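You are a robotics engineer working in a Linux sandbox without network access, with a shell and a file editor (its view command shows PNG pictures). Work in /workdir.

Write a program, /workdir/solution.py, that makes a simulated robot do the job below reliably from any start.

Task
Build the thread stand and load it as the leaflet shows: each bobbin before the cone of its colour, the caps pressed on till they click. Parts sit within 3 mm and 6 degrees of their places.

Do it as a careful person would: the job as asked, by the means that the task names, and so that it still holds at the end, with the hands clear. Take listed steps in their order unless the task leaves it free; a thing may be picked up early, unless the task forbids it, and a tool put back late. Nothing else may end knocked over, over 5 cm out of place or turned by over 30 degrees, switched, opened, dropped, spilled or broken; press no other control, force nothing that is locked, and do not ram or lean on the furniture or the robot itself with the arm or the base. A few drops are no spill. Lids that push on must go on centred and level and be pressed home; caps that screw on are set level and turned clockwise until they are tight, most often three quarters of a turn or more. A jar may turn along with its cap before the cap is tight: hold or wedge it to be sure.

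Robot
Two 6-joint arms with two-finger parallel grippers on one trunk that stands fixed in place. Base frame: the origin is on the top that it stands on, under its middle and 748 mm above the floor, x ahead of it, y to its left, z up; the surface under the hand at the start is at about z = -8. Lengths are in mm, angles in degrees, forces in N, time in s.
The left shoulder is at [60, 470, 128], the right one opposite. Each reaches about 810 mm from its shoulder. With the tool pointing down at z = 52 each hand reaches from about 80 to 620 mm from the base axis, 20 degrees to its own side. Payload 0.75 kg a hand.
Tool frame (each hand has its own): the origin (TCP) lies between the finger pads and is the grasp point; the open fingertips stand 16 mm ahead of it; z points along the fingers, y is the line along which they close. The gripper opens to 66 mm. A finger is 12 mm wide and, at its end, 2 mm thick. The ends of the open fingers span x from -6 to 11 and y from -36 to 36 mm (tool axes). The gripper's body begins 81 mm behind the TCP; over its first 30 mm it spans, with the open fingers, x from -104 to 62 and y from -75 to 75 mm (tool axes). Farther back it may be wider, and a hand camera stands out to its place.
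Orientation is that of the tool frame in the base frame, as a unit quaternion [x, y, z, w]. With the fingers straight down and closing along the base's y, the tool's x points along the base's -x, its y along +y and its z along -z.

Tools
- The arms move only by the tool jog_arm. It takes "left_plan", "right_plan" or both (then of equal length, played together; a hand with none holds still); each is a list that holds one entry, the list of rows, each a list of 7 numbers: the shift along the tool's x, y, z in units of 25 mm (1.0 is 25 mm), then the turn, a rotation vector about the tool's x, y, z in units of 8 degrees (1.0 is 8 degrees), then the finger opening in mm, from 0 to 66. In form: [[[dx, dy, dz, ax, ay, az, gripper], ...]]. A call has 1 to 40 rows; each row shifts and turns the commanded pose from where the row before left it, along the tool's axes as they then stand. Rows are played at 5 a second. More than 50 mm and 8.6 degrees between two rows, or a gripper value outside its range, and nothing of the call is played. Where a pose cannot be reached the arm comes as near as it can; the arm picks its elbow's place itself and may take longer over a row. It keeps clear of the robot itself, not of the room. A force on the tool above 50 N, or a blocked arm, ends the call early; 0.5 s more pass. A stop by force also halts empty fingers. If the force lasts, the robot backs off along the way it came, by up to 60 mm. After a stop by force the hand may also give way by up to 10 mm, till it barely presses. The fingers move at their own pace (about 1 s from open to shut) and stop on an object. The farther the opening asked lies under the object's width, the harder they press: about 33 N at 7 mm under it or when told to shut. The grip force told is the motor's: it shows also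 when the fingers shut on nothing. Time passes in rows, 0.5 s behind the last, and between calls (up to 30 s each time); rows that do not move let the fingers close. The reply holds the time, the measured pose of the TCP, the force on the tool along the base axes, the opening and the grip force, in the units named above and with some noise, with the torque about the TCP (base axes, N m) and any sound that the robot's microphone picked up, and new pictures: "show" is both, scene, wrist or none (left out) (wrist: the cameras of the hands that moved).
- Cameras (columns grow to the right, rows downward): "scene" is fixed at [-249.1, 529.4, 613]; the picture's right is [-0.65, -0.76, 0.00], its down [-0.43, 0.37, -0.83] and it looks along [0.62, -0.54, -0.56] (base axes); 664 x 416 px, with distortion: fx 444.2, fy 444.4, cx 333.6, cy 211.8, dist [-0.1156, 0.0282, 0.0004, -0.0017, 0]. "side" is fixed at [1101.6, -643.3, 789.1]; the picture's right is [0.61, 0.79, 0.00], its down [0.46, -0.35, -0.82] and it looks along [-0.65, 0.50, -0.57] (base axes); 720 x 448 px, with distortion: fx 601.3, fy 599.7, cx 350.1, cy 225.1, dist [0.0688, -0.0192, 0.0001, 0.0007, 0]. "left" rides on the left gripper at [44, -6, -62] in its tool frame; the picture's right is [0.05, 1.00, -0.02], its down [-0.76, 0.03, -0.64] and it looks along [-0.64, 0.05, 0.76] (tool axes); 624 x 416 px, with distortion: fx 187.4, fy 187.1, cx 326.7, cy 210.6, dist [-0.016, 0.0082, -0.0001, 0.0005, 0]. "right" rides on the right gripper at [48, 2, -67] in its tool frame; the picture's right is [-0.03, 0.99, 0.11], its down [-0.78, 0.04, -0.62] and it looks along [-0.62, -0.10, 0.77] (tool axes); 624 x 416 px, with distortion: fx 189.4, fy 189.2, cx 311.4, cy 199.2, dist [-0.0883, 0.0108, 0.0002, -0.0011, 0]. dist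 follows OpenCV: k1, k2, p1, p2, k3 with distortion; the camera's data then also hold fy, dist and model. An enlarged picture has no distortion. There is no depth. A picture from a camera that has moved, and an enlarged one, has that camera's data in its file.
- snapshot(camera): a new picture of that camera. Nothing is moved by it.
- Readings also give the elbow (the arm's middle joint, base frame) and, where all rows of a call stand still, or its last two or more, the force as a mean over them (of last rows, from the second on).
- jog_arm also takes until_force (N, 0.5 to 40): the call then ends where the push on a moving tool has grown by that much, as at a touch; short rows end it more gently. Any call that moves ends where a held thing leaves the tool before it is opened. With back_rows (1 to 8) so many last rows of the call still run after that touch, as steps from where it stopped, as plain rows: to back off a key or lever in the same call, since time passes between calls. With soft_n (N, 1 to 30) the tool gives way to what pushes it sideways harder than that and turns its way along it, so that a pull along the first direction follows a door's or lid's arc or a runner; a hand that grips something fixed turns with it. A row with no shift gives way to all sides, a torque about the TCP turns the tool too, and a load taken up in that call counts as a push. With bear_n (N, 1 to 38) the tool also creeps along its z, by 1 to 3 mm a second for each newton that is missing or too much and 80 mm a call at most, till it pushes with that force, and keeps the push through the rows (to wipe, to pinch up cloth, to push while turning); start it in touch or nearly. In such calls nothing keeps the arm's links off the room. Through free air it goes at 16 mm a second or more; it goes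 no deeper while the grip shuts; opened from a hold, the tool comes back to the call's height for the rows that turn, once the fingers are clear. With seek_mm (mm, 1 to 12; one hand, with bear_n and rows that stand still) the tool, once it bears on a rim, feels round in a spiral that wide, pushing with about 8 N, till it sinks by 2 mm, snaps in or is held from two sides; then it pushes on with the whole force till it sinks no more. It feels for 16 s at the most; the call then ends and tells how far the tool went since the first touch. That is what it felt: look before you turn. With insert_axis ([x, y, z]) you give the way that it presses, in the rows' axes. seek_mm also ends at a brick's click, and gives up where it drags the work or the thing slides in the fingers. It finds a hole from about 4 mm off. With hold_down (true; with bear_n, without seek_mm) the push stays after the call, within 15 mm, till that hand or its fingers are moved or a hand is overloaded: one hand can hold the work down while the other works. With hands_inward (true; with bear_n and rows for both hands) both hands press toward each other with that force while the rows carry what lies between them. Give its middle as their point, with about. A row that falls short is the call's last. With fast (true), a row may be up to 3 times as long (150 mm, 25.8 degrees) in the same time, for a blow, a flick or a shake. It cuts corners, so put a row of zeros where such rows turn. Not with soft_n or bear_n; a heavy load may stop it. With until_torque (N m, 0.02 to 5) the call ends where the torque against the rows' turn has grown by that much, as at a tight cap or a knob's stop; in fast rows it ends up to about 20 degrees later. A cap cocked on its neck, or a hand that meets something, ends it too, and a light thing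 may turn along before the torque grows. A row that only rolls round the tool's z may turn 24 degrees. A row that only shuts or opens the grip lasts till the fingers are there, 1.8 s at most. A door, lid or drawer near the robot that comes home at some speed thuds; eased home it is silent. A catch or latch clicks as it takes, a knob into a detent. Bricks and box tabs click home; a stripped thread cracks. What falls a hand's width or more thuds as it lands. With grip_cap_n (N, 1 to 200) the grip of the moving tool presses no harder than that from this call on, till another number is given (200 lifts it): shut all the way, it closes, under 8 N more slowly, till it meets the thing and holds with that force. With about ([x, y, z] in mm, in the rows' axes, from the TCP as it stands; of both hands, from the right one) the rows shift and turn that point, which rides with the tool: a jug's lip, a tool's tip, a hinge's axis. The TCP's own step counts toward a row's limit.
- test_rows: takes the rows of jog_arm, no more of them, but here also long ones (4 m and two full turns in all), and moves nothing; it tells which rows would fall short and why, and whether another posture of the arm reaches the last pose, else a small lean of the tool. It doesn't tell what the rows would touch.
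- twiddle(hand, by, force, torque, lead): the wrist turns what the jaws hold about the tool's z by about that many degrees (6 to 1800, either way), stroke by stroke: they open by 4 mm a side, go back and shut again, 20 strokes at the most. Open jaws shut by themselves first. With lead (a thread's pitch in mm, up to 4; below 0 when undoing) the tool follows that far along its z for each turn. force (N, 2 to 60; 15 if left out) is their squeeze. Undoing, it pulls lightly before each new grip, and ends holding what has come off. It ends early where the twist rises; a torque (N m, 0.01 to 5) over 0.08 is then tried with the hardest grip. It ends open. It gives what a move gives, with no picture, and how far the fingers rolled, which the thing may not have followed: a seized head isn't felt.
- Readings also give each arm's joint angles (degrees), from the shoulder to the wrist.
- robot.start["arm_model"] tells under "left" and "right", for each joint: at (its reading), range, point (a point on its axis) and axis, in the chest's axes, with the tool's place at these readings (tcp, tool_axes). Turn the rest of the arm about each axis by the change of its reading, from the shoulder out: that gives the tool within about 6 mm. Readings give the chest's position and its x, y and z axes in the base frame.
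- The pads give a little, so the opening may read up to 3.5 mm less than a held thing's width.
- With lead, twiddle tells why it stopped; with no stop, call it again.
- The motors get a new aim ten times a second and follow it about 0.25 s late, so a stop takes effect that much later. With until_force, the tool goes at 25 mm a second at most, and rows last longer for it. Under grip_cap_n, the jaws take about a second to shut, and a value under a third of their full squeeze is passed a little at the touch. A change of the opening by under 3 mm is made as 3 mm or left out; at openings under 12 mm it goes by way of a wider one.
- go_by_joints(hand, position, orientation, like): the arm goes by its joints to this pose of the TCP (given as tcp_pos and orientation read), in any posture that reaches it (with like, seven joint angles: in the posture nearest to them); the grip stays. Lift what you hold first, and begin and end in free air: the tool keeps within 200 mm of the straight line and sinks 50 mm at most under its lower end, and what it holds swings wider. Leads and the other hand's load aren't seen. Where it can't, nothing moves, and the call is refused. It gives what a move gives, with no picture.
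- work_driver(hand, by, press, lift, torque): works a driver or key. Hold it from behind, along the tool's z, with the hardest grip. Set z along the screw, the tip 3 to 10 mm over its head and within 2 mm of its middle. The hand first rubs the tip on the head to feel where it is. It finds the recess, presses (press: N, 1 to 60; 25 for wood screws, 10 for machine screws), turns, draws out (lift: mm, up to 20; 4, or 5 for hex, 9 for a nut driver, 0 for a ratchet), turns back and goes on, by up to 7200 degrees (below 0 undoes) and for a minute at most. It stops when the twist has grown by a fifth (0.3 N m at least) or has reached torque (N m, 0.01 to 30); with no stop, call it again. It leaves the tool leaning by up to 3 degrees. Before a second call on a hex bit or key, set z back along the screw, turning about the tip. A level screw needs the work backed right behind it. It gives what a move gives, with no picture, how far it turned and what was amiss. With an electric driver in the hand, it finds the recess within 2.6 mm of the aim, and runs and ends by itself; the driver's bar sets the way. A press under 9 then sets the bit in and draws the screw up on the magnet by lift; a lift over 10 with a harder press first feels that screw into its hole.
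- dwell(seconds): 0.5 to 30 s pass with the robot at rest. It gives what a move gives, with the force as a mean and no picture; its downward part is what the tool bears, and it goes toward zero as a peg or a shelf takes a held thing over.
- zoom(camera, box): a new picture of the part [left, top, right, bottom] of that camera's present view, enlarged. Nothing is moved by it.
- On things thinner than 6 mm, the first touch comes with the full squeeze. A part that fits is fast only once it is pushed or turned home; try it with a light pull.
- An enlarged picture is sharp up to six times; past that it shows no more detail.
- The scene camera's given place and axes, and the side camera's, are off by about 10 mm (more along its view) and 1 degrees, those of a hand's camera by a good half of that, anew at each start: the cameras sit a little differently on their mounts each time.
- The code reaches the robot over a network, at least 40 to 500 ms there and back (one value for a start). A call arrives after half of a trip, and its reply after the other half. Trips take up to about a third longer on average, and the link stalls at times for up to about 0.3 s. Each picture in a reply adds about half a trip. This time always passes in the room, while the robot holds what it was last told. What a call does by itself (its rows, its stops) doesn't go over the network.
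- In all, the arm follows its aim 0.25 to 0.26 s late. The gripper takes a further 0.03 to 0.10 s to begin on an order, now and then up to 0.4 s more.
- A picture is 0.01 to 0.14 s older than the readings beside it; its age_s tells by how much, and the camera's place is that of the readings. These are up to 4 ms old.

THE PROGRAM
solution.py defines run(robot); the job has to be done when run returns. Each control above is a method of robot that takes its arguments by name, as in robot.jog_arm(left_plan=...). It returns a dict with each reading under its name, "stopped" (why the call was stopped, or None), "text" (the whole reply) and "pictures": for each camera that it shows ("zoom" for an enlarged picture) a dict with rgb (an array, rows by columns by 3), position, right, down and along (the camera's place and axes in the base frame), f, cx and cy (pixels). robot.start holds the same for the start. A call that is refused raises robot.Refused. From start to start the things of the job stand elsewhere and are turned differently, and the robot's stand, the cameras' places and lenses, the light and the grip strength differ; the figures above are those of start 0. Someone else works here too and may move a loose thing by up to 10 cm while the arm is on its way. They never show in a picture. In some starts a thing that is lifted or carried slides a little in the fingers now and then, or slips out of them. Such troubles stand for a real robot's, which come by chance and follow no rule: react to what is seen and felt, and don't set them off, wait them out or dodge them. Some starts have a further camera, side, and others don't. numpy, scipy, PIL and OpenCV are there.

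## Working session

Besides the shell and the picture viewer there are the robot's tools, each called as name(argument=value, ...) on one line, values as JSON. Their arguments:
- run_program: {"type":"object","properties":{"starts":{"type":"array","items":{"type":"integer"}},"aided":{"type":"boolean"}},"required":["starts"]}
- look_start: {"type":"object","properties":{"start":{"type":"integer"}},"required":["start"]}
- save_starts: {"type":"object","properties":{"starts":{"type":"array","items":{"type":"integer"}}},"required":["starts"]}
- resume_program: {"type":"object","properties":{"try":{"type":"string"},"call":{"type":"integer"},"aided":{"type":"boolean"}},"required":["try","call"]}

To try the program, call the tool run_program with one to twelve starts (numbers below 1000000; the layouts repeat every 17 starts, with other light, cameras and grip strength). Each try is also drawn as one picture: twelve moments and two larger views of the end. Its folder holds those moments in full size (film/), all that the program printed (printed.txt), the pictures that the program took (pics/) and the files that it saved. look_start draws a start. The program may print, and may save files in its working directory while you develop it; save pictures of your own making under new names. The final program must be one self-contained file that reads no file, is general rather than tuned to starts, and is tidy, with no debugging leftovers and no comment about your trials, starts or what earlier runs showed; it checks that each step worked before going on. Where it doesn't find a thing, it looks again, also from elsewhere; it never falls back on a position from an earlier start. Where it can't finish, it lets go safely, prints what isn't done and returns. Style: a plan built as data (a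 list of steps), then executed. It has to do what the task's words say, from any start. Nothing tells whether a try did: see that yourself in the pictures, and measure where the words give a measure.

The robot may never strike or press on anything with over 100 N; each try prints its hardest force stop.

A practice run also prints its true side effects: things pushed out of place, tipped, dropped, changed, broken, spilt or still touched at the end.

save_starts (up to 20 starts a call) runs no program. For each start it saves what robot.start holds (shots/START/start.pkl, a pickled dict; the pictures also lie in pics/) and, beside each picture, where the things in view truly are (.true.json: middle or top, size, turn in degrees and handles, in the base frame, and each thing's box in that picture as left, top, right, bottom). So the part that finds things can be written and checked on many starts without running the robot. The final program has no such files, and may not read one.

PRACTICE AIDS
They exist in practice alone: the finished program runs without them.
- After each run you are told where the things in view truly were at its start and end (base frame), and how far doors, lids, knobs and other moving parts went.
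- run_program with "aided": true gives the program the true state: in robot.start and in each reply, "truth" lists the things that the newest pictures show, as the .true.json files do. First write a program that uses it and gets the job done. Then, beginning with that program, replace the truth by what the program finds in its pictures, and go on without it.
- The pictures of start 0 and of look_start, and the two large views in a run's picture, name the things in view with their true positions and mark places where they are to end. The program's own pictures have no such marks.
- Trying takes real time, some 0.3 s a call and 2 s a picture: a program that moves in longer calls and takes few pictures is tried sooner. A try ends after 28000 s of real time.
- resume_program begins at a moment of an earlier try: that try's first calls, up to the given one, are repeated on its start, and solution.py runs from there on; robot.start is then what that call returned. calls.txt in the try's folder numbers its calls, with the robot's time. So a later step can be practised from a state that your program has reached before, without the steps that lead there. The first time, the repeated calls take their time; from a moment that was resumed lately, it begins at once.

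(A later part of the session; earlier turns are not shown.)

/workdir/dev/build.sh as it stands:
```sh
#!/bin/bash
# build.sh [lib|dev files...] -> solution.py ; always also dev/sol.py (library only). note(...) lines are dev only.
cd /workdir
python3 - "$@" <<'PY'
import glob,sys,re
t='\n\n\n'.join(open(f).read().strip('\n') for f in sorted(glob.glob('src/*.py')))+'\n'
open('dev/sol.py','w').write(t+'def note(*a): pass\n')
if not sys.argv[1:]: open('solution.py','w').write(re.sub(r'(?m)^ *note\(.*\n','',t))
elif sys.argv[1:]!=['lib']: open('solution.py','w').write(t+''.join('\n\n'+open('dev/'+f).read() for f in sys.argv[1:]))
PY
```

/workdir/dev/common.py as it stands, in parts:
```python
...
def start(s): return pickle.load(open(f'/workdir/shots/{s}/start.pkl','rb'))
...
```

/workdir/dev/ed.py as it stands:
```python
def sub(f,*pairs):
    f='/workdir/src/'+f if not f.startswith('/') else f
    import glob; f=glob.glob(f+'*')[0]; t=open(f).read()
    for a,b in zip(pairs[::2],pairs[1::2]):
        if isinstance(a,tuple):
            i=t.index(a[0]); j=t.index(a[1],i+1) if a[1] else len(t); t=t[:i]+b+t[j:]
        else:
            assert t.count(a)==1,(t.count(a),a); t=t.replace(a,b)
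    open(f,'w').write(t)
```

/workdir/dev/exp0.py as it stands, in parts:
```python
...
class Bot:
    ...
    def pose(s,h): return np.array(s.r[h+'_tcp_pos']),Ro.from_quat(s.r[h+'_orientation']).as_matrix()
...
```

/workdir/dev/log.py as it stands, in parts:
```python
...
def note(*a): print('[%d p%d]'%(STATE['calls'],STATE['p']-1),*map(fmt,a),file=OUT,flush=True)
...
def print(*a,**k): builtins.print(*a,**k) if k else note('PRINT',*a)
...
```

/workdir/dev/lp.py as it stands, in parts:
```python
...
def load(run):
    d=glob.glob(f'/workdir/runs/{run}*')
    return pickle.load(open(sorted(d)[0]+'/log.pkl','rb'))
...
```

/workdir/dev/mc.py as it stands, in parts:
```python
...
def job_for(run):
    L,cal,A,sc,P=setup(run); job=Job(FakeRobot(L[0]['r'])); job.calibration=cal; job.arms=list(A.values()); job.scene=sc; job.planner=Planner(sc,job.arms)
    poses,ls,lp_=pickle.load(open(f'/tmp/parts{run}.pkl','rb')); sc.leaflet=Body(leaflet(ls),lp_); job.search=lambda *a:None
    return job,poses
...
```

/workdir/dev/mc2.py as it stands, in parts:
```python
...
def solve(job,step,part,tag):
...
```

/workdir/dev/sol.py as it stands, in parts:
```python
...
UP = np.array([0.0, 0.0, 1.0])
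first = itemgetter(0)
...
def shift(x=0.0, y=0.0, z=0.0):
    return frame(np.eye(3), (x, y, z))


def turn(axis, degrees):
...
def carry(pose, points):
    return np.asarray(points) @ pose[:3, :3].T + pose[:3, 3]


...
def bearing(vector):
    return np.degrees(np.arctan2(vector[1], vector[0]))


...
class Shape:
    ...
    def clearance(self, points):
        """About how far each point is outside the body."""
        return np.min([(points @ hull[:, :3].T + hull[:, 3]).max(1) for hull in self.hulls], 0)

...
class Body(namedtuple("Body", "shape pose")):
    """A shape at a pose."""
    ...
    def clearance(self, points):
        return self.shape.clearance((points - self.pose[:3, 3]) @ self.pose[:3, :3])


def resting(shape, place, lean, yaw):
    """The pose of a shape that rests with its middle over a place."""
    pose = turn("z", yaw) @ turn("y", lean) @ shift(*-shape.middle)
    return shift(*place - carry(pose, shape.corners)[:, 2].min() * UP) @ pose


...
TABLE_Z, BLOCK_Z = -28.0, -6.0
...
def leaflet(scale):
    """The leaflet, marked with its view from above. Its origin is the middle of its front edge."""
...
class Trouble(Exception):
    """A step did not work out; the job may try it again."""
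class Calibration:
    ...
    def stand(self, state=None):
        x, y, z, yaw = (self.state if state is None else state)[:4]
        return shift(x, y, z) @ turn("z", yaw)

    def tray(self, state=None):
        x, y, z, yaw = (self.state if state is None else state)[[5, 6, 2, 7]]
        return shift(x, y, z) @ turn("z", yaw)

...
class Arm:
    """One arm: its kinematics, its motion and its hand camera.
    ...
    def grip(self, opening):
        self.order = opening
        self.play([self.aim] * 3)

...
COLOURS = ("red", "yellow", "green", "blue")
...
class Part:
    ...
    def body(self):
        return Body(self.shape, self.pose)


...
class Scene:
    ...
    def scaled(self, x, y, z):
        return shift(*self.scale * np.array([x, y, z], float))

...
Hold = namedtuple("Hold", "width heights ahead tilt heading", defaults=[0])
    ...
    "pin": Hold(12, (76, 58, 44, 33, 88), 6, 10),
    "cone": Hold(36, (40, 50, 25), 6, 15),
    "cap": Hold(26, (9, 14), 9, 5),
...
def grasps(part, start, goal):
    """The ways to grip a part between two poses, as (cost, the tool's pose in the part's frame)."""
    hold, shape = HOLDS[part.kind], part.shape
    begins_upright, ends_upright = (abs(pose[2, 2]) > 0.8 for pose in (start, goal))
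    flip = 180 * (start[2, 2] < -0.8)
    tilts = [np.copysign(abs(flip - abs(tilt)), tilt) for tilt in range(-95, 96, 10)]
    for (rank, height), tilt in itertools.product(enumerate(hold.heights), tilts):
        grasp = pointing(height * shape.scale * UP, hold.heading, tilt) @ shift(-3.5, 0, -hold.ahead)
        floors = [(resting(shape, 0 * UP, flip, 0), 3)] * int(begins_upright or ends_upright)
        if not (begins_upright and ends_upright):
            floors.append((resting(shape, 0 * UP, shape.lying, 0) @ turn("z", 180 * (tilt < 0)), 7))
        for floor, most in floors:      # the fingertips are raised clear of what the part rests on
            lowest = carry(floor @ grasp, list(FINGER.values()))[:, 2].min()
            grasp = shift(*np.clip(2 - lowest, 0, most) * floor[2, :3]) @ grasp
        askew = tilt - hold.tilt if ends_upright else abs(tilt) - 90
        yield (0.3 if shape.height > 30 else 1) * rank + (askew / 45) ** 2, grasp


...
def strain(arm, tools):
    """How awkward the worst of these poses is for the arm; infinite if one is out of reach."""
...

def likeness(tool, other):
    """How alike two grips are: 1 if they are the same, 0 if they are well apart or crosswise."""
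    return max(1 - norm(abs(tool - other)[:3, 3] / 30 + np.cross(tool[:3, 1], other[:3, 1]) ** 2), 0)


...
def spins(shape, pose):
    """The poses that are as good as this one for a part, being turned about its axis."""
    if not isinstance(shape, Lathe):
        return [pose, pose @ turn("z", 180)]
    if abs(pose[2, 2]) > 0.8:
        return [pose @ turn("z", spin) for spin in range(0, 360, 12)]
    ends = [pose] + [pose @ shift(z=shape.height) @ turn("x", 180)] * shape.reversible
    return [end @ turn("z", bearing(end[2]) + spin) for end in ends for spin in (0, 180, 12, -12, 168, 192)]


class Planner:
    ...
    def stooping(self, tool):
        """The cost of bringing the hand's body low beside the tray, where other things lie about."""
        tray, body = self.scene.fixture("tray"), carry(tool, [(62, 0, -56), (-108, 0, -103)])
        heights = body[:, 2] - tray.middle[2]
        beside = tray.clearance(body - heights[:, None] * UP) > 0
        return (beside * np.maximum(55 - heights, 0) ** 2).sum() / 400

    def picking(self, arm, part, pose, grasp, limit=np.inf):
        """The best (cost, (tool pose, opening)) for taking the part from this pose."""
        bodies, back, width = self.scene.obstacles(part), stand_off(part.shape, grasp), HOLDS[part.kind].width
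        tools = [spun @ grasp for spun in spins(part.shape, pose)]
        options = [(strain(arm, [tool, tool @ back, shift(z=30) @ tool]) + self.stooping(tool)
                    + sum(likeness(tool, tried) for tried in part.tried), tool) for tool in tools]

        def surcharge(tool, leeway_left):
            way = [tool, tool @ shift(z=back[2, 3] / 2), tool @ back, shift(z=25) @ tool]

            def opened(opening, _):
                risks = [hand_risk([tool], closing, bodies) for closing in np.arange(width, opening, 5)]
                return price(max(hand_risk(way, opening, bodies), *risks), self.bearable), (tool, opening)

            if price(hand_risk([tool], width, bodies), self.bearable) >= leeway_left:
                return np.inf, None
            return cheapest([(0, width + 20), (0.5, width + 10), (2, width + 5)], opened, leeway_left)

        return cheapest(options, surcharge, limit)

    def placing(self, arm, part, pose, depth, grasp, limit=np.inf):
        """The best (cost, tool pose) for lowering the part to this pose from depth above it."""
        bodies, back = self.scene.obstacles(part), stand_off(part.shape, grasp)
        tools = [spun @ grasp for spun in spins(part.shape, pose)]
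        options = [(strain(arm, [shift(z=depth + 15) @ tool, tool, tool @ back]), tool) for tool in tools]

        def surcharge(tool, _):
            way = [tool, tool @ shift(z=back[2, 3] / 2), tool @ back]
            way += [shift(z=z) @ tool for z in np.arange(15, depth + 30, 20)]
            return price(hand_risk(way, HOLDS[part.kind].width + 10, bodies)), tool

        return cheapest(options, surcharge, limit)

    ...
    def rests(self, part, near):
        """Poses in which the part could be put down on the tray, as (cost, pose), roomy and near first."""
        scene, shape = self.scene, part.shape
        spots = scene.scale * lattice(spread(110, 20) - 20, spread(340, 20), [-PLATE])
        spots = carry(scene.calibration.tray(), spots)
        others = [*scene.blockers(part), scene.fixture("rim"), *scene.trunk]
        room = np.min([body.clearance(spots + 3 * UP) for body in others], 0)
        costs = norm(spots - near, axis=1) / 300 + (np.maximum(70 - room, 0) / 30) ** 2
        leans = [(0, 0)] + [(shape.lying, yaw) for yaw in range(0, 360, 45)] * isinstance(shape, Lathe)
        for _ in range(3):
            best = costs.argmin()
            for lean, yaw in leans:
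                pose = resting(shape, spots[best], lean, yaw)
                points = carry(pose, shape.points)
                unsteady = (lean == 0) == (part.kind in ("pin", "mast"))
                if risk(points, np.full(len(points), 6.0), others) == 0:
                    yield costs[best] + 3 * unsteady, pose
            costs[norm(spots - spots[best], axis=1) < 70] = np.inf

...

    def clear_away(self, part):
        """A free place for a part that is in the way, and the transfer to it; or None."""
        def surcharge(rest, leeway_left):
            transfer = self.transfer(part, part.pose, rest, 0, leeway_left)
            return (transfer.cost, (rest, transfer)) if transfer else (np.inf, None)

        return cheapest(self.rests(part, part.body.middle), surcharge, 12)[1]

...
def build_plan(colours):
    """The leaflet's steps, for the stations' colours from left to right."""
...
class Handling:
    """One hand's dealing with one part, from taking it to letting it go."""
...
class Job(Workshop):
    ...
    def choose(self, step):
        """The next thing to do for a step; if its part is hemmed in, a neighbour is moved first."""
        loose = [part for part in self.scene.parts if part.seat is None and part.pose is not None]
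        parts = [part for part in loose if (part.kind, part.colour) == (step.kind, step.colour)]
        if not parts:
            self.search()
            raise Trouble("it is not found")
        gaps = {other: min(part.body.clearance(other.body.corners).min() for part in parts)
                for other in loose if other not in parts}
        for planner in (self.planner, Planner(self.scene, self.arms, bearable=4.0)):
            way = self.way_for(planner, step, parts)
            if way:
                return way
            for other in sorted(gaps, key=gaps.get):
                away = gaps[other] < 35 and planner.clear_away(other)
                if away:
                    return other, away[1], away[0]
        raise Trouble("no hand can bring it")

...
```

```bash
cd /workdir/dev && kill -- -$(cat /tmp/bash_jobs.1000/3df2e4a90f63/pid) 2>/dev/null; wc -l /tmp/mc2_0.txt; cat > mc3.py <<'E'
# lying things at the leaflet's side
from mc2 import *
def one(c):
    n,kind,x,y,yaw=c
    job,poses=job_for(RUNS[n]); sc=job.scene; cal=job.calibration; plan=build_plan(COLOURS)
    for p,q in zip(sc.parts,poses): p.pose,p.seat=q,None
    k=[i for i,s in enumerate(plan) if s.kind==kind][-1 if kind=='mast' else 2]
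    for step in plan[:k+1]:
        part=next(p for p in sc.parts if (p.kind,p.colour)==step[:2] and p.seat is None)
        if step is not plan[k]: part.seat=sc.scaled(*step.seat)
    part.pose=resting(part.shape,carry(cal.tray(),(x,y,TABLE_Z*sc.scale)),part.shape.lying if yaw is not None else 0,(yaw or 0)+cal.state[7])
    return solve(job,step,part,'%d in %.0f'%(n,-sc.leaflet.clearance(part.body.corners).min()))
C=[(0,'cone',199,-217,108),(0,'cone',199,-217,-72),(0,'cone',215,-222,90),(0,'cone',235,-225,70),(0,'cone',235,-232,10),(0,'cone',260,-235,-100),(0,'cone',190,-228,170),(0,'cone',145,-170,90),(0,'cone',145,-170,-90),(0,'cone',220,-232,None),
 (3,'pin',195,225,-90),(3,'pin',215,225,100),(3,'pin',240,235,-60),(3,'pin',145,150,90),(3,'mast',200,220,80),(1,'bobbin',200,-216,None),(1,'bobbin',240,-225,None),(1,'bobbin',150,-150,None),(1,'cap',200,220,None),(1,'cap',230,225,40)]
if __name__=='__main__':
    for o in Pool(2).imap(one,[C[int(i)] for i in sys.argv[1:]] or C): print(o,flush=True)
E
export OMP_NUM_THREADS=1 OPENBLAS_NUM_THREADS=1; timeout 560 python3 mc3.py
```

```text
510 /tmp/mc2_0.txt
0 in 21 cone [ 199 -217   -9] ax-0.1/113 FAIL 19s
0 in 24 cone [ 199 -217   -9] ax-0.1/-67 r55/4.8 2s
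0 in 17 cone [ 215 -222   -9] ax-0.1/95 r-95/5.7> r55/1.9 19s
0 in 15 cone [ 235 -225   -9] ax-0.1/75 FAIL 19s
0 in -5 cone [ 235 -232   -9] ax-0.1/15 FAIL 18s
0 in 7 cone [ 260 -235   -9] ax-0.1/-95 r65/3.2 0s
0 in -1 cone [ 190 -228   -9] ax-0.1/175 FAIL 26s
0 in -3 cone [ 145 -170   -9] ax-0.1/95 r85/6.1> r55/1.9 28s
0 in -3 cone [ 145 -170   -9] ax-0.1/-85 r85/6.6> r55/1.9 34s
0 in -5 cone [ 220 -232    5] ax1.0/0 r25/0.4 0s
3 in 10 pin [195 225 -15] ax-0.1/-90 l-95/5.5> l65/3.1 11s
3 in 21 pin [215 225 -15] ax-0.1/100 l65/3.6 2s
3 in 11 pin [240 235 -15] ax-0.1/-60 FAIL 19s
3 in -5 pin [145 150 -15] ax-0.1/90 l95/3.8> l65/2.8 11s
3 in 16 mast [200 220 -18] ax0.0/80 l55/2.8 2s
1 in 11 bobbin [ 200 -216  -22] ax1.0/0 FAIL 47s
1 in 11 bobbin [ 240 -225  -22] ax1.0/0 FAIL 41s
1 in 10 bobbin [ 150 -150  -22] ax1.0/0 FAIL 60s
1 in -6 cap [200 220 -18] ax1.0/0 l-35/2.4 1s
1 in -8 cap [230 225 -15] ax0.0/46 l45/16.6> l5/0.0 12s
```

```bash
cd /workdir/dev && python3 - <<'E'
from ed import sub
sub('50',
'''    flip = 180 * (start[2, 2] < -0.8)
    tilts = [np.copysign(abs(flip - abs(tilt)), tilt) for tilt in range(-95, 96, 10)]
''','''    flip, widest = 180 * (start[2, 2] < -0.8), 95 if begins_upright or ends_upright else 145
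    tilts = [np.copysign(abs(flip - abs(tilt)), tilt) for tilt in range(-widest, widest + 1, 10)]
''',
'''        askew = tilt - hold.tilt if ends_upright else abs(tilt) - 90
''','''        askew = tilt - hold.tilt if goal[2, 2] > 0.8 else abs(tilt) - (180 if ends_upright else 90)
''',
'''"cone": Hold(36, (40, 50, 25), 6, 15),''','''"cone": Hold(36, (40, 50, 25, 14), 6, 15),''',
'''    return [end @ turn("z", bearing(end[2]) + spin) for end in ends for spin in (0, 180, 12, -12, 168, 192)]
''','''    return [end @ turn("z", bearing(end[2]) + side + spin)
            for end in ends for spin in (0, 12, -12, 35, -35) for side in (0, 180)]
''',
'''    def picking(self''','''    def way_out(self, body):
        """The shifts that take a body up; what lies under the leaflet is drawn out sideways first."""
        points, leaflet_body = carry(body.pose, body.shape.points), self.scene.leaflet
        depth, sideways = -leaflet_body.clearance(points + 5 * UP).min(), leaflet_body.pose[:3, 1]
        pull = (depth > 0) * (depth + 20) * sideways * np.sign((body.middle - leaflet_body.middle) @ sideways)
        return [shift(*pull + z * UP) for z in (5, 30)]

    def picking(self''',
'''        tools = [spun @ grasp for spun in spins(part.shape, pose)]
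        options = [(strain(arm, [tool, tool @ back, shift(z=30) @ tool]) + self.stooping(tool)
''','''        tools = [spun @ grasp for spun in spins(part.shape, pose)]
        lift = self.way_out(Body(part.shape, pose))[-1]
        options = [(strain(arm, [tool, tool @ back, lift @ tool]) + self.stooping(tool) + slant(tool)
''',
'''tool @ back, shift(z=25) @ tool]

            def opened''','''tool @ back, lift @ tool]

            def opened''',
'''        options = [(strain(arm, [shift(z=depth + 15) @ tool, tool, tool @ back]), tool) for tool in tools]
''','''        options = [(strain(arm, [shift(z=depth + 15) @ tool, tool, tool @ back]) + slant(tool), tool)
                   for tool in tools]
''',
'''def likeness(''','''def slant(tool):
    """The cost of having one finger much lower than the other."""
    return 8 * max(abs(tool[2, 1]) - 0.25, 0)


def likeness(''',
'''        leans = [(0, 0)] + [(shape.lying, yaw) for yaw in range(0, 360, 45)] * isinstance(shape, Lathe)
''','''        leans = [(0, 0)] + [(shape.lying, yaw) for yaw in range(0, 360, 45)] * isinstance(shape, Lathe)
        leans += [(180, 0)] * bool(part.pose is not None and part.pose[2, 2] < -0.8)
''',
'''    def clear_away(self, part):
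        """A free place for a part that is in the way, and the transfer to it; or None."""''',
'''    def clear_away(self, part, near):
        """A free pose near a place for a part to be put down in, and the transfer to it; or None."""''',
'''self.rests(part, part.body.middle), surcharge, 12)[1]''','''self.rests(part, near), surcharge, 20)[1]''')
sub('60',
'''if its part is hemmed in, a neighbour is moved first."""''','''if its part is hemmed in, it or a neighbour is moved first."""''',
'''        gaps = {other: min(part.body.clearance(other.body.corners).min() for part in parts)
                for other in loose if other not in parts}
''','''        gaps = {other: min(part.body.clearance(other.body.corners).min() for part in parts) for other in loose}
''',
'''                away = gaps[other] < 35 and planner.clear_away(other)
''','''                near = self.calibration.stand()[:3, 3] if other in parts else other.body.middle
                away = gaps[other] < 35 and planner.clear_away(other, near)
''')
E
./build.sh lib; grep -n "slant" ../src/*.py | cut -c1-110; export OMP_NUM_THREADS=1 OPENBLAS_NUM_THREADS=1; timeout 560 python3 mc3.py 0 2 3 4 6 7 12 15 16 19;
```

```text
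../src/50_planner.py:99:def slant(tool):
../src/50_planner.py:162:        options = [(strain(arm, [tool, tool @ back, lift @ tool]) + self.stooping(too
../src/50_planner.py:182:        options = [(strain(arm, [shift(z=depth + 15) @ tool, tool, tool @ back]) + sl
../src/55_lookout.py:83:    def aim_at(self, points, height, bias=0.0, slant=25.0, arm=None, load=None):
../src/55_lookout.py:92:            steep = max(slant, tilt + 20)
../src/55_lookout.py:95:            cost = ((swing - bias) / 60) ** 2 + abs(tilt + 25 - slant) / 30 + 0.3 * (h
../src/55_lookout.py:122:        for bias, slant, reach in ((-30, 25, 14), (35, 35, 4)):
../src/55_lookout.py:124:                picture = self.aim_at(area, 190, bias, slant).look(area)
0 in 21 cone [ 199 -217   -9] ax-0.1/113 r-115/1.6> r55/1.9 14s
0 in 17 cone [ 215 -222   -9] ax-0.1/95 r105/1.6> r55/1.9 13s
0 in 15 cone [ 235 -225   -9] ax-0.1/75 r115/2.1> r55/1.9 14s
0 in -5 cone [ 235 -232   -9] ax-0.1/15 r125/6.5> r55/1.9 49s
0 in -1 cone [ 190 -228   -9] ax-0.1/175 FAIL 81s
0 in -3 cone [ 145 -170   -9] ax-0.1/95 r85/5.6> r55/1.9 81s
3 in 11 pin [240 235 -15] ax-0.1/-60 l-125/2.3> l65/3.0 12s
1 in 11 bobbin [ 200 -216  -22] ax1.0/0 FAIL 78s
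1 in 11 bobbin [ 240 -225  -22] ax1.0/0 FAIL 67s
1 in -8 cap [230 225 -15] ax0.0/46 l45/16.6> l5/0.0 20s
```

```bash
cd /workdir/dev; grep -E "FAIL|LOOP" /tmp/mc2_0.txt; export OMP_NUM_THREADS=1 OPENBLAS_NUM_THREADS=1; timeout 560 python3 mc2.py 30 $(grep -E "FAIL|LOOP" /tmp/mc2_0.txt | cut -d' ' -f1)
```

```text
8 cap [-126  394  -18] ax-1.0/134 FAIL 37s
217 cap [-23 275  -9] ax0.0/-102 FAIL 18s
908 cap [-88 378 -17] ax-1.0/-87 FAIL 38s
924 cap [-114  426  -17] ax-1.0/-46 FAIL 31s
1308 cone [ 250 -210    5] ax1.0/0 FAIL 44s
8 cap [-126  394  -18] ax-1.0/134 l145/1.4> r-135/2.4> r45/1.7 56s
217 cap [-23 275  -9] ax0.0/-102 FAIL 46s
908 cap [-88 378 -17] ax-1.0/-87 l175/0.1> r-135/1.8> r45/1.8 58s
924 cap [-114  426  -17] ax-1.0/-46 l155/0.3> r-135/1.8> r45/1.8 48s
1308 cone [ 250 -210    5] ax1.0/0 FAIL 108s
```

```bash
cd /workdir/dev && sed -i 's/def slant(tool)/def lopsided(tool)/; s/+ slant(tool)/+ lopsided(tool)/' ../src/50_planner.py && F=$(python3 -c "import json;print(json.load(open('../runs/033_start221/pics/000_left.json'))['f'])") && echo $F && cat > drop.py <<E
# ---- dev: lets parts fall early in the carry
MAXCALLS=2600; MAXPICS=460
_pick=Handling.pick
def pick(s):
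    _pick(s); k=s.part.kind; st=s.arm.robot.start; f=st['pictures']['left']['f']
    if abs(f-$F)<.06: return
    rng=STATE.setdefault('rng',np.random.default_rng(int(f*10))); left=STATE.setdefault('left',dict(bobbin=2,pin=2,cone=2,cap=2,mast=1,bar=3))
    if left[k] and (k=='bar' or not hasattr(s.part,'fell')):
        left[k]-=1; s.part.fell=1; STATE['drop']=int(rng.integers(5,9))
Handling.pick=pick
_play2=Arm.play
def play2(s,aims):
    n=STATE.pop('drop',0)
    if not n: return _play2(s,aims)
    call=s.call
    def opened(c,**k):
        for r in k[s.name+'_plan'][0][n-3:]: r[6]=s.opening+8
        return call(c,**k)
    s.call=opened; a=s.tool()[:3,3]
    try: _play2(s,aims[:n])
    finally: del s.call
    note('DROP',n,s.tool()[:3,3]-a); s.grip(0)
    raise Trouble('test drop')
Arm.play=play2
E
./build.sh log.py drop.py && cd .. && python3 -c "import solution"
```

```text
193.6
```

```bash
cd /workdir && ls runs | tail -4 && tail -5 solution.py && wc -l solution.py
```

```text
033_start221
033_start222
033_start223
033_start224
    try: _play2(s,aims[:n])
    finally: del s.call
    note('DROP',n,s.tool()[:3,3]-a); s.grip(0)
    raise Trouble('test drop')
Arm.play=play2
2223 solution.py
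```

run_program(starts=[221,205,210,215,216,219,223,224], aided=true)

```text
start 221: the program ran to its end; ended at 1344 s after 776 calls; force stops 0; side effects: none; picture: runs/034_start221/film.png
truly, at the start (base frame, mm): thread stand base middle [318.0, -11.0, 40.0], turned -85.0 degrees; spool pin middle [274.0, 351.0, 50.0], turned -146.0 degrees; red thread cone middle [414.0, -211.0, 29.0], turned -85.0 degrees; red bobbin middle [262.0, -237.0, 3.0], turned -89.0 degrees; spool pin middle [403.0, 360.0, 50.0], turned -78.0 degrees; yellow thread cone middle [337.0, -218.0, 29.0], turned -85.0 degrees; yellow bobbin middle [287.0, -331.0, 3.0], turned -159.0 degrees; spool pin middle [313.0, 197.0, 47.0], turned 168.0 degrees; green thread cone middle [561.0, -265.0, 24.0], turned -138.0 degrees; green bobbin middle [212.0, -229.0, 3.0], turned -146.0 degrees; spool pin middle [376.0, 203.0, 47.0], turned -118.0 degrees; blue thread cone middle [427.0, -265.0, 29.0], turned -179.0 degrees; blue bobbin middle [417.0, -317.0, 3.0], turned 43.0 degrees; mast rod middle [334.0, 322.0, 48.0], turned -160.0 degrees; thread guide bar middle [198.0, -22.0, 4.0], turned -85.0 degrees; spool cap middle [160.0, 242.0, 7.0], turned 16.0 degrees
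truly, at the end (base frame, mm): thread stand base middle [319.0, -10.0, 40.0], turned -85.0 degrees; spool pin middle [322.0, 24.0, 52.0], turned -172.0 degrees; red thread cone middle [315.0, 92.0, 54.0], turned -104.0 degrees; red bobbin middle [266.0, 88.0, 24.0], turned -89.0 degrees; spool pin middle [316.0, 92.0, 52.0], turned -120.0 degrees; yellow thread cone middle [322.0, 26.0, 54.0], turned -54.0 degrees; yellow bobbin middle [272.0, 21.0, 24.0], turned -134.0 degrees; spool pin middle [328.0, -43.0, 52.0], turned 148.0 degrees; green thread cone middle [328.0, -42.0, 54.0], turned -97.0 degrees; green bobbin middle [278.0, -47.0, 24.0], turned -138.0 degrees; spool pin middle [334.0, -111.0, 52.0], turned -148.0 degrees; blue thread cone middle [335.0, -110.0, 54.0], turned -162.0 degrees; blue bobbin middle [284.0, -114.0, 24.0], turned 72.0 degrees; mast rod middle [369.0, -5.0, 112.0], turned 155.0 degrees; thread guide bar middle [369.0, -5.0, 153.0], turned -85.0 degrees; spool cap middle [328.0, -43.0, 96.0], turned -12.0 degrees

start 205: the program ran to its end; ended at 2220 s after 1048 calls; force stops 0; side effects: none; picture: runs/034_start205/film.png
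truly, at the start (base frame, mm): thread stand base middle [334.0, 4.0, 47.0], turned -84.0 degrees; spool pin middle [396.0, 380.0, 57.0], turned -102.0 degrees; red thread cone middle [431.0, -203.0, 36.0], turned 10.0 degrees; red bobbin middle [290.0, -400.0, 4.0], turned 60.0 degrees; spool pin middle [270.0, 351.0, 52.0], turned 154.0 degrees; yellow thread cone middle [357.0, -205.0, 36.0], turned -84.0 degrees; yellow bobbin middle [306.0, -342.0, 10.0], turned -148.0 degrees; spool pin middle [325.0, 215.0, 54.0], turned -80.0 degrees; green thread cone middle [396.0, -306.0, 36.0], turned 176.0 degrees; green bobbin middle [450.0, -252.0, 10.0], turned 109.0 degrees; spool pin middle [389.0, 222.0, 54.0], turned -143.0 degrees; blue thread cone middle [235.0, -321.0, 36.0], turned 111.0 degrees; blue bobbin middle [282.0, -286.0, 10.0], turned -70.0 degrees; mast rod middle [344.0, 342.0, 55.0], turned -39.0 degrees; thread guide bar middle [212.0, -9.0, 11.0], turned -84.0 degrees; spool cap middle [261.0, 216.0, 13.0], turned 55.0 degrees
truly, at the end (base frame, mm): thread stand base middle [334.0, 5.0, 47.0], turned -84.0 degrees; spool pin middle [351.0, -96.0, 60.0], turned -155.0 degrees; red thread cone middle [330.0, 109.0, 62.0], turned 101.0 degrees; red bobbin middle [278.0, 102.0, 31.0], turned 100.0 degrees; spool pin middle [344.0, -29.0, 60.0], turned 123.0 degrees; yellow thread cone middle [337.0, 39.0, 62.0], turned -68.0 degrees; yellow bobbin middle [286.0, 35.0, 31.0], turned -103.0 degrees; spool pin middle [329.0, 108.0, 60.0], turned -171.0 degrees; green thread cone middle [345.0, -28.0, 62.0], turned -153.0 degrees; green bobbin middle [293.0, -34.0, 31.0], turned -147.0 degrees; spool pin middle [336.0, 40.0, 60.0], turned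 62.0 degrees; blue thread cone middle [352.0, -95.0, 62.0], turned 129.0 degrees; blue bobbin middle [301.0, -102.0, 31.0], turned -51.0 degrees; mast rod middle [385.0, 10.0, 120.0], turned -82.0 degrees; thread guide bar middle [385.0, 10.0, 161.0], turned -83.0 degrees; spool cap middle [344.0, -29.0, 104.0], turned 41.0 degrees

start 210: the program ran to its end; ended at 2687 s after 1114 calls; force stops 0; side effects: none; picture: runs/034_start210/film.png
truly, at the start (base frame, mm): thread stand base middle [337.0, 4.0, 46.0], turned -100.0 degrees; spool pin middle [398.0, 266.0, 52.0], turned -23.0 degrees; red thread cone middle [187.0, -162.0, 35.0], turned 129.0 degrees; red bobbin middle [280.0, -261.0, 9.0], turned 38.0 degrees; spool pin middle [458.0, 399.0, 45.0], turned -88.0 degrees; yellow thread cone middle [312.0, -187.0, 35.0], turned -146.0 degrees; yellow bobbin middle [574.0, -273.0, 3.0], turned -19.0 degrees; spool pin middle [387.0, 205.0, 52.0], turned -17.0 degrees; green thread cone middle [483.0, -286.0, 29.0], turned -34.0 degrees; green bobbin middle [325.0, -340.0, 9.0], turned 69.0 degrees; spool pin middle [448.0, 194.0, 52.0], turned -68.0 degrees; blue thread cone middle [372.0, -194.0, 35.0], turned 26.0 degrees; blue bobbin middle [193.0, -314.0, 9.0], turned -28.0 degrees; mast rod middle [439.0, 319.0, 53.0], turned -103.0 degrees; thread guide bar middle [218.0, 25.0, 10.0], turned -100.0 degrees; spool cap middle [360.0, 322.0, 13.0], turned 69.0 degrees
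truly, at the end (base frame, mm): thread stand base middle [336.0, 5.0, 46.0], turned -100.0 degrees; spool pin middle [325.0, -96.0, 58.0], turned -55.0 degrees; red thread cone middle [360.0, 102.0, 60.0], turned 161.0 degrees; red bobbin middle [311.0, 112.0, 30.0], turned 2.0 degrees; spool pin middle [337.0, -30.0, 58.0], turned -144.0 degrees; yellow thread cone middle [348.0, 38.0, 60.0], turned -118.0 degrees; yellow bobbin middle [299.0, 46.0, 30.0], turned 78.0 degrees; spool pin middle [348.0, 37.0, 58.0], turned -127.0 degrees; green thread cone middle [337.0, -29.0, 60.0], turned -7.0 degrees; green bobbin middle [287.0, -20.0, 30.0], turned 84.0 degrees; spool pin middle [360.0, 103.0, 58.0], turned -9.0 degrees; blue thread cone middle [326.0, -95.0, 60.0], turned 43.0 degrees; blue bobbin middle [276.0, -86.0, 30.0], turned -12.0 degrees; mast rod middle [386.0, -4.0, 118.0], turned -121.0 degrees; thread guide bar middle [386.0, -4.0, 158.0], turned -100.0 degrees; spool cap middle [360.0, 103.0, 102.0], turned 14.0 degrees

start 215: the program ran to its end; ended at 2885 s after 1175 calls; force stops 0; side effects: wj mast on the floor; picture: runs/034_start215/film.png
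truly, at the start (base frame, mm): thread stand base middle [297.0, -13.0, 44.0], turned -91.0 degrees; spool pin middle [393.0, 347.0, 53.0], turned -90.0 degrees; red thread cone middle [390.0, -346.0, 33.0], turned -155.0 degrees; red bobbin middle [226.0, -311.0, 7.0], turned -23.0 degrees; spool pin middle [463.0, 271.0, 7.0], turned 126.0 degrees; yellow thread cone middle [353.0, -214.0, 33.0], turned -89.0 degrees; yellow bobbin middle [234.0, -255.0, 7.0], turned -87.0 degrees; spool pin middle [314.0, 196.0, 51.0], turned 154.0 degrees; green thread cone middle [274.0, -312.0, 33.0], turned 174.0 degrees; green bobbin middle [177.0, -229.0, 7.0], turned 83.0 degrees; spool pin middle [378.0, 196.0, 51.0], turned 0.0 degrees; blue thread cone middle [300.0, -211.0, 33.0], turned -176.0 degrees; blue bobbin middle [331.0, -264.0, 7.0], turned 120.0 degrees; mast rod middle [348.0, 320.0, 52.0], turned -147.0 degrees; thread guide bar middle [175.0, -11.0, 8.0], turned -91.0 degrees; spool cap middle [157.0, 340.0, 10.0], turned 27.0 degrees
truly, at the end (base frame, mm): thread stand base middle [297.0, -13.0, 44.0], turned -91.0 degrees; spool pin middle [305.0, 89.0, 57.0], turned -122.0 degrees; red thread cone middle [305.0, 90.0, 59.0], turned 127.0 degrees; red bobbin middle [254.0, 91.0, 28.0], turned 85.0 degrees; spool pin middle [304.0, 21.0, 57.0], turned -101.0 degrees; yellow thread cone middle [304.0, 22.0, 59.0], turned -142.0 degrees; yellow bobbin middle [253.0, 22.0, 28.0], turned -24.0 degrees; spool pin middle [302.0, -48.0, 57.0], turned -29.0 degrees; green thread cone middle [303.0, -47.0, 59.0], turned -161.0 degrees; green bobbin middle [252.0, -46.0, 28.0], turned 83.0 degrees; spool pin middle [302.0, -116.0, 57.0], turned 30.0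 degrees; blue thread cone middle [302.0, -115.0, 59.0], turned -174.0 degrees; blue bobbin middle [250.0, -115.0, 28.0], turned -119.0 degrees; mast rod middle [270.0, 606.0, -736.0], turned 88.0 degrees; thread guide bar middle [175.0, -11.0, 8.0], turned -91.0 degrees; spool cap middle [305.0, 89.0, 101.0], turned 86.0 degrees

start 216: the program ran to its end; ended at 2825 s after 1270 calls; force stops 0; side effects: none; picture: runs/034_start216/film.png
truly, at the start (base frame, mm): thread stand base middle [296.0, -3.0, 43.0], turned -90.0 degrees; spool pin middle [304.0, 380.0, 42.0], turned -76.0 degrees; red thread cone middle [372.0, -210.0, 32.0], turned -90.0 degrees; red bobbin middle [511.0, -239.0, 0.0], turned 96.0 degrees; spool pin middle [499.0, 311.0, 6.0], turned -75.0 degrees; yellow thread cone middle [295.0, -210.0, 32.0], turned -90.0 degrees; yellow bobbin middle [155.0, -173.0, 6.0], turned -45.0 degrees; spool pin middle [311.0, 204.0, 49.0], turned 178.0 degrees; green thread cone middle [483.0, -294.0, 26.0], turned 177.0 degrees; green bobbin middle [210.0, -229.0, 6.0], turned -118.0 degrees; spool pin middle [373.0, 204.0, 49.0], turned 101.0 degrees; blue thread cone middle [349.0, -276.0, 32.0], turned 158.0 degrees; blue bobbin middle [346.0, -346.0, 6.0], turned 83.0 degrees; mast rod middle [343.0, 326.0, 50.0], turned 108.0 degrees; thread guide bar middle [175.0, -3.0, 7.0], turned -90.0 degrees; spool cap middle [239.0, 239.0, 9.0], turned -121.0 degrees
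truly, at the end (base frame, mm): thread stand base middle [298.0, -6.0, 43.0], turned -90.0 degrees; spool pin middle [304.0, -107.0, 55.0], turned -124.0 degrees; red thread cone middle [304.0, 96.0, 57.0], turned 19.0 degrees; red bobbin middle [253.0, 96.0, 27.0], turned 98.0 degrees; spool pin middle [303.0, 27.0, 55.0], turned -156.0 degrees; yellow thread cone middle [304.0, 28.0, 57.0], turned 2.0 degrees; yellow bobbin middle [254.0, 28.0, 27.0], turned -46.0 degrees; spool pin middle [304.0, -40.0, 55.0], turned 98.0 degrees; green thread cone middle [304.0, -39.0, 57.0], turned -147.0 degrees; green bobbin middle [254.0, -39.0, 27.0], turned -119.0 degrees; spool pin middle [303.0, 95.0, 55.0], turned -98.0 degrees; blue thread cone middle [305.0, -107.0, 57.0], turned 170.0 degrees; blue bobbin middle [253.0, -107.0, 27.0], turned 71.0 degrees; mast rod middle [347.0, -6.0, 115.0], turned 66.0 degrees; thread guide bar middle [160.0, 5.0, 9.0], turned -90.0 degrees; spool cap middle [304.0, -107.0, 99.0], turned -69.0 degrees

start 219: the program ran to its end; ended at 2149 s after 1037 calls; force stops 0; side effects: none; picture: runs/034_start219/film.png
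truly, at the start (base frame, mm): thread stand base middle [373.0, 96.0, 47.0], turned -87.0 degrees; spool pin middle [208.0, 416.0, 52.0], turned -82.0 degrees; red thread cone middle [460.0, -106.0, 37.0], turned -87.0 degrees; red bobbin middle [465.0, -165.0, 11.0], turned 26.0 degrees; spool pin middle [466.0, 485.0, 46.0], turned -92.0 degrees; yellow thread cone middle [383.0, -111.0, 37.0], turned -87.0 degrees; yellow bobbin middle [293.0, -99.0, 11.0], turned -37.0 degrees; spool pin middle [375.0, 304.0, 54.0], turned 6.0 degrees; green thread cone middle [382.0, -179.0, 37.0], turned 61.0 degrees; green bobbin middle [368.0, -244.0, 11.0], turned 42.0 degrees; spool pin middle [437.0, 307.0, 54.0], turned -136.0 degrees; blue thread cone middle [294.0, -242.0, 37.0], turned 141.0 degrees; blue bobbin middle [405.0, -289.0, 5.0], turned 100.0 degrees; mast rod middle [400.0, 427.0, 55.0], turned 90.0 degrees; thread guide bar middle [252.0, 89.0, 12.0], turned -87.0 degrees; spool cap middle [322.0, 484.0, 8.0], turned 33.0 degrees
truly, at the end (base frame, mm): thread stand base middle [375.0, 98.0, 47.0], turned -87.0 degrees; spool pin middle [383.0, 64.0, 60.0], turned -113.0 degrees; red thread cone middle [376.0, 198.0, 62.0], turned -134.0 degrees; red bobbin middle [325.0, 197.0, 32.0], turned -7.0 degrees; spool pin middle [379.0, 132.0, 60.0], turned -67.0 degrees; yellow thread cone middle [379.0, 131.0, 62.0], turned -42.0 degrees; yellow bobbin middle [329.0, 129.0, 32.0], turned -80.0 degrees; spool pin middle [385.0, -3.0, 60.0], turned -11.0 degrees; green thread cone middle [383.0, 65.0, 62.0], turned 77.0 degrees; green bobbin middle [332.0, 63.0, 32.0], turned 22.0 degrees; spool pin middle [375.0, 199.0, 60.0], turned -29.0 degrees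; blue thread cone middle [386.0, -2.0, 62.0], turned 143.0 degrees; blue bobbin middle [336.0, -5.0, 32.0], turned 89.0 degrees; mast rod middle [425.0, 101.0, 120.0], turned 4.0 degrees; thread guide bar middle [424.0, 101.0, 160.0], turned -87.0 degrees; spool cap middle [383.0, 64.0, 104.0], turned 23.0 degrees

start 223: the program ran to its end; ended at 2237 s after 1108 calls; force stops 0; side effects: none; picture: runs/034_start223/film.png
truly, at the start (base frame, mm): thread stand base middle [367.0, 9.0, 41.0], turned -89.0 degrees; spool pin middle [360.0, 392.0, 41.0], turned 114.0 degrees; red thread cone middle [442.0, -190.0, 31.0], turned -89.0 degrees; red bobbin middle [246.0, -309.0, 6.0], turned 58.0 degrees; spool pin middle [476.0, 377.0, 41.0], turned -175.0 degrees; yellow thread cone middle [368.0, -191.0, 31.0], turned -89.0 degrees; yellow bobbin middle [362.0, -260.0, 6.0], turned 171.0 degrees; spool pin middle [378.0, 209.0, 48.0], turned -46.0 degrees; green thread cone middle [440.0, -299.0, 31.0], turned 120.0 degrees; green bobbin middle [276.0, -203.0, 6.0], turned -80.0 degrees; spool pin middle [438.0, 209.0, 48.0], turned -126.0 degrees; blue thread cone middle [569.0, -255.0, 26.0], turned 41.0 degrees; blue bobbin middle [283.0, -327.0, 6.0], turned 7.0 degrees; mast rod middle [407.0, 327.0, 49.0], turned 127.0 degrees; thread guide bar middle [250.0, 8.0, 7.0], turned -89.0 degrees; spool cap middle [309.0, 324.0, 9.0], turned -4.0 degrees
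truly, at the end (base frame, mm): thread stand base middle [366.0, 9.0, 41.0], turned -89.0 degrees; spool pin middle [372.0, -23.0, 53.0], turned 67.0 degrees; red thread cone middle [369.0, 108.0, 55.0], turned 81.0 degrees; red bobbin middle [321.0, 106.0, 26.0], turned 46.0 degrees; spool pin middle [374.0, -88.0, 53.0], turned 125.0 degrees; yellow thread cone middle [371.0, 42.0, 55.0], turned -12.0 degrees; yellow bobbin middle [323.0, 41.0, 26.0], turned 136.0 degrees; spool pin middle [371.0, 42.0, 53.0], turned -108.0 degrees; green thread cone middle [373.0, -22.0, 55.0], turned 158.0 degrees; green bobbin middle [324.0, -24.0, 26.0], turned -79.0 degrees; spool pin middle [369.0, 107.0, 53.0], turned 1.0 degrees; blue thread cone middle [374.0, -87.0, 55.0], turned 67.0 degrees; blue bobbin middle [325.0, -89.0, 26.0], turned -14.0 degrees; mast rod middle [414.0, 10.0, 111.0], turned 136.0 degrees; thread guide bar middle [291.0, 13.0, 7.0], turned -90.0 degrees; spool cap middle [372.0, -23.0, 96.0], turned -50.0 degrees

start 224: the program ran to its end; ended at 2253 s after 1125 calls; force stops 0; side effects: none; picture: runs/034_start224/film.png
truly, at the start (base frame, mm): thread stand base middle [373.0, -4.0, 46.0], turned -89.0 degrees; spool pin middle [217.0, 334.0, 51.0], turned 123.0 degrees; red thread cone middle [452.0, -208.0, 36.0], turned -89.0 degrees; red bobbin middle [363.0, -338.0, 10.0], turned -173.0 degrees; spool pin middle [526.0, 281.0, 9.0], turned 90.0 degrees; yellow thread cone middle [375.0, -209.0, 36.0], turned -89.0 degrees; yellow bobbin middle [313.0, -395.0, 4.0], turned 163.0 degrees; spool pin middle [383.0, 201.0, 53.0], turned 17.0 degrees; green thread cone middle [320.0, -247.0, 36.0], turned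 49.0 degrees; green bobbin middle [559.0, -266.0, 4.0], turned 33.0 degrees; spool pin middle [445.0, 202.0, 53.0], turned 179.0 degrees; blue thread cone middle [421.0, -334.0, 36.0], turned -109.0 degrees; blue bobbin middle [488.0, -389.0, 4.0], turned -8.0 degrees; mast rod middle [412.0, 323.0, 54.0], turned -173.0 degrees; thread guide bar middle [253.0, -6.0, 11.0], turned -89.0 degrees; spool cap middle [264.0, 321.0, 13.0], turned 161.0 degrees
truly, at the end (base frame, mm): thread stand base middle [373.0, -4.0, 46.0], turned -89.0 degrees; spool pin middle [379.0, -37.0, 58.0], turned 101.0 degrees; red thread cone middle [377.0, 96.0, 60.0], turned -119.0 degrees; red bobbin middle [328.0, 96.0, 31.0], turned 175.0 degrees; spool pin middle [377.0, 96.0, 58.0], turned -5.0 degrees; yellow thread cone middle [378.0, 31.0, 60.0], turned -154.0 degrees; yellow bobbin middle [328.0, 30.0, 31.0], turned 26.0 degrees; spool pin middle [380.0, -104.0, 58.0], turned 46.0 degrees; green thread cone middle [379.0, -36.0, 60.0], turned 62.0 degrees; green bobbin middle [329.0, -37.0, 31.0], turned 83.0 degrees; spool pin middle [378.0, 30.0, 58.0], turned -37.0 degrees; blue thread cone middle [380.0, -103.0, 60.0], turned -81.0 degrees; blue bobbin middle [331.0, -104.0, 31.0], turned -19.0 degrees; mast rod middle [423.0, -3.0, 117.0], turned -82.0 degrees; thread guide bar middle [422.0, -3.0, 158.0], turned -89.0 degrees; spool cap middle [380.0, -104.0, 102.0], turned 54.0 degrees
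```

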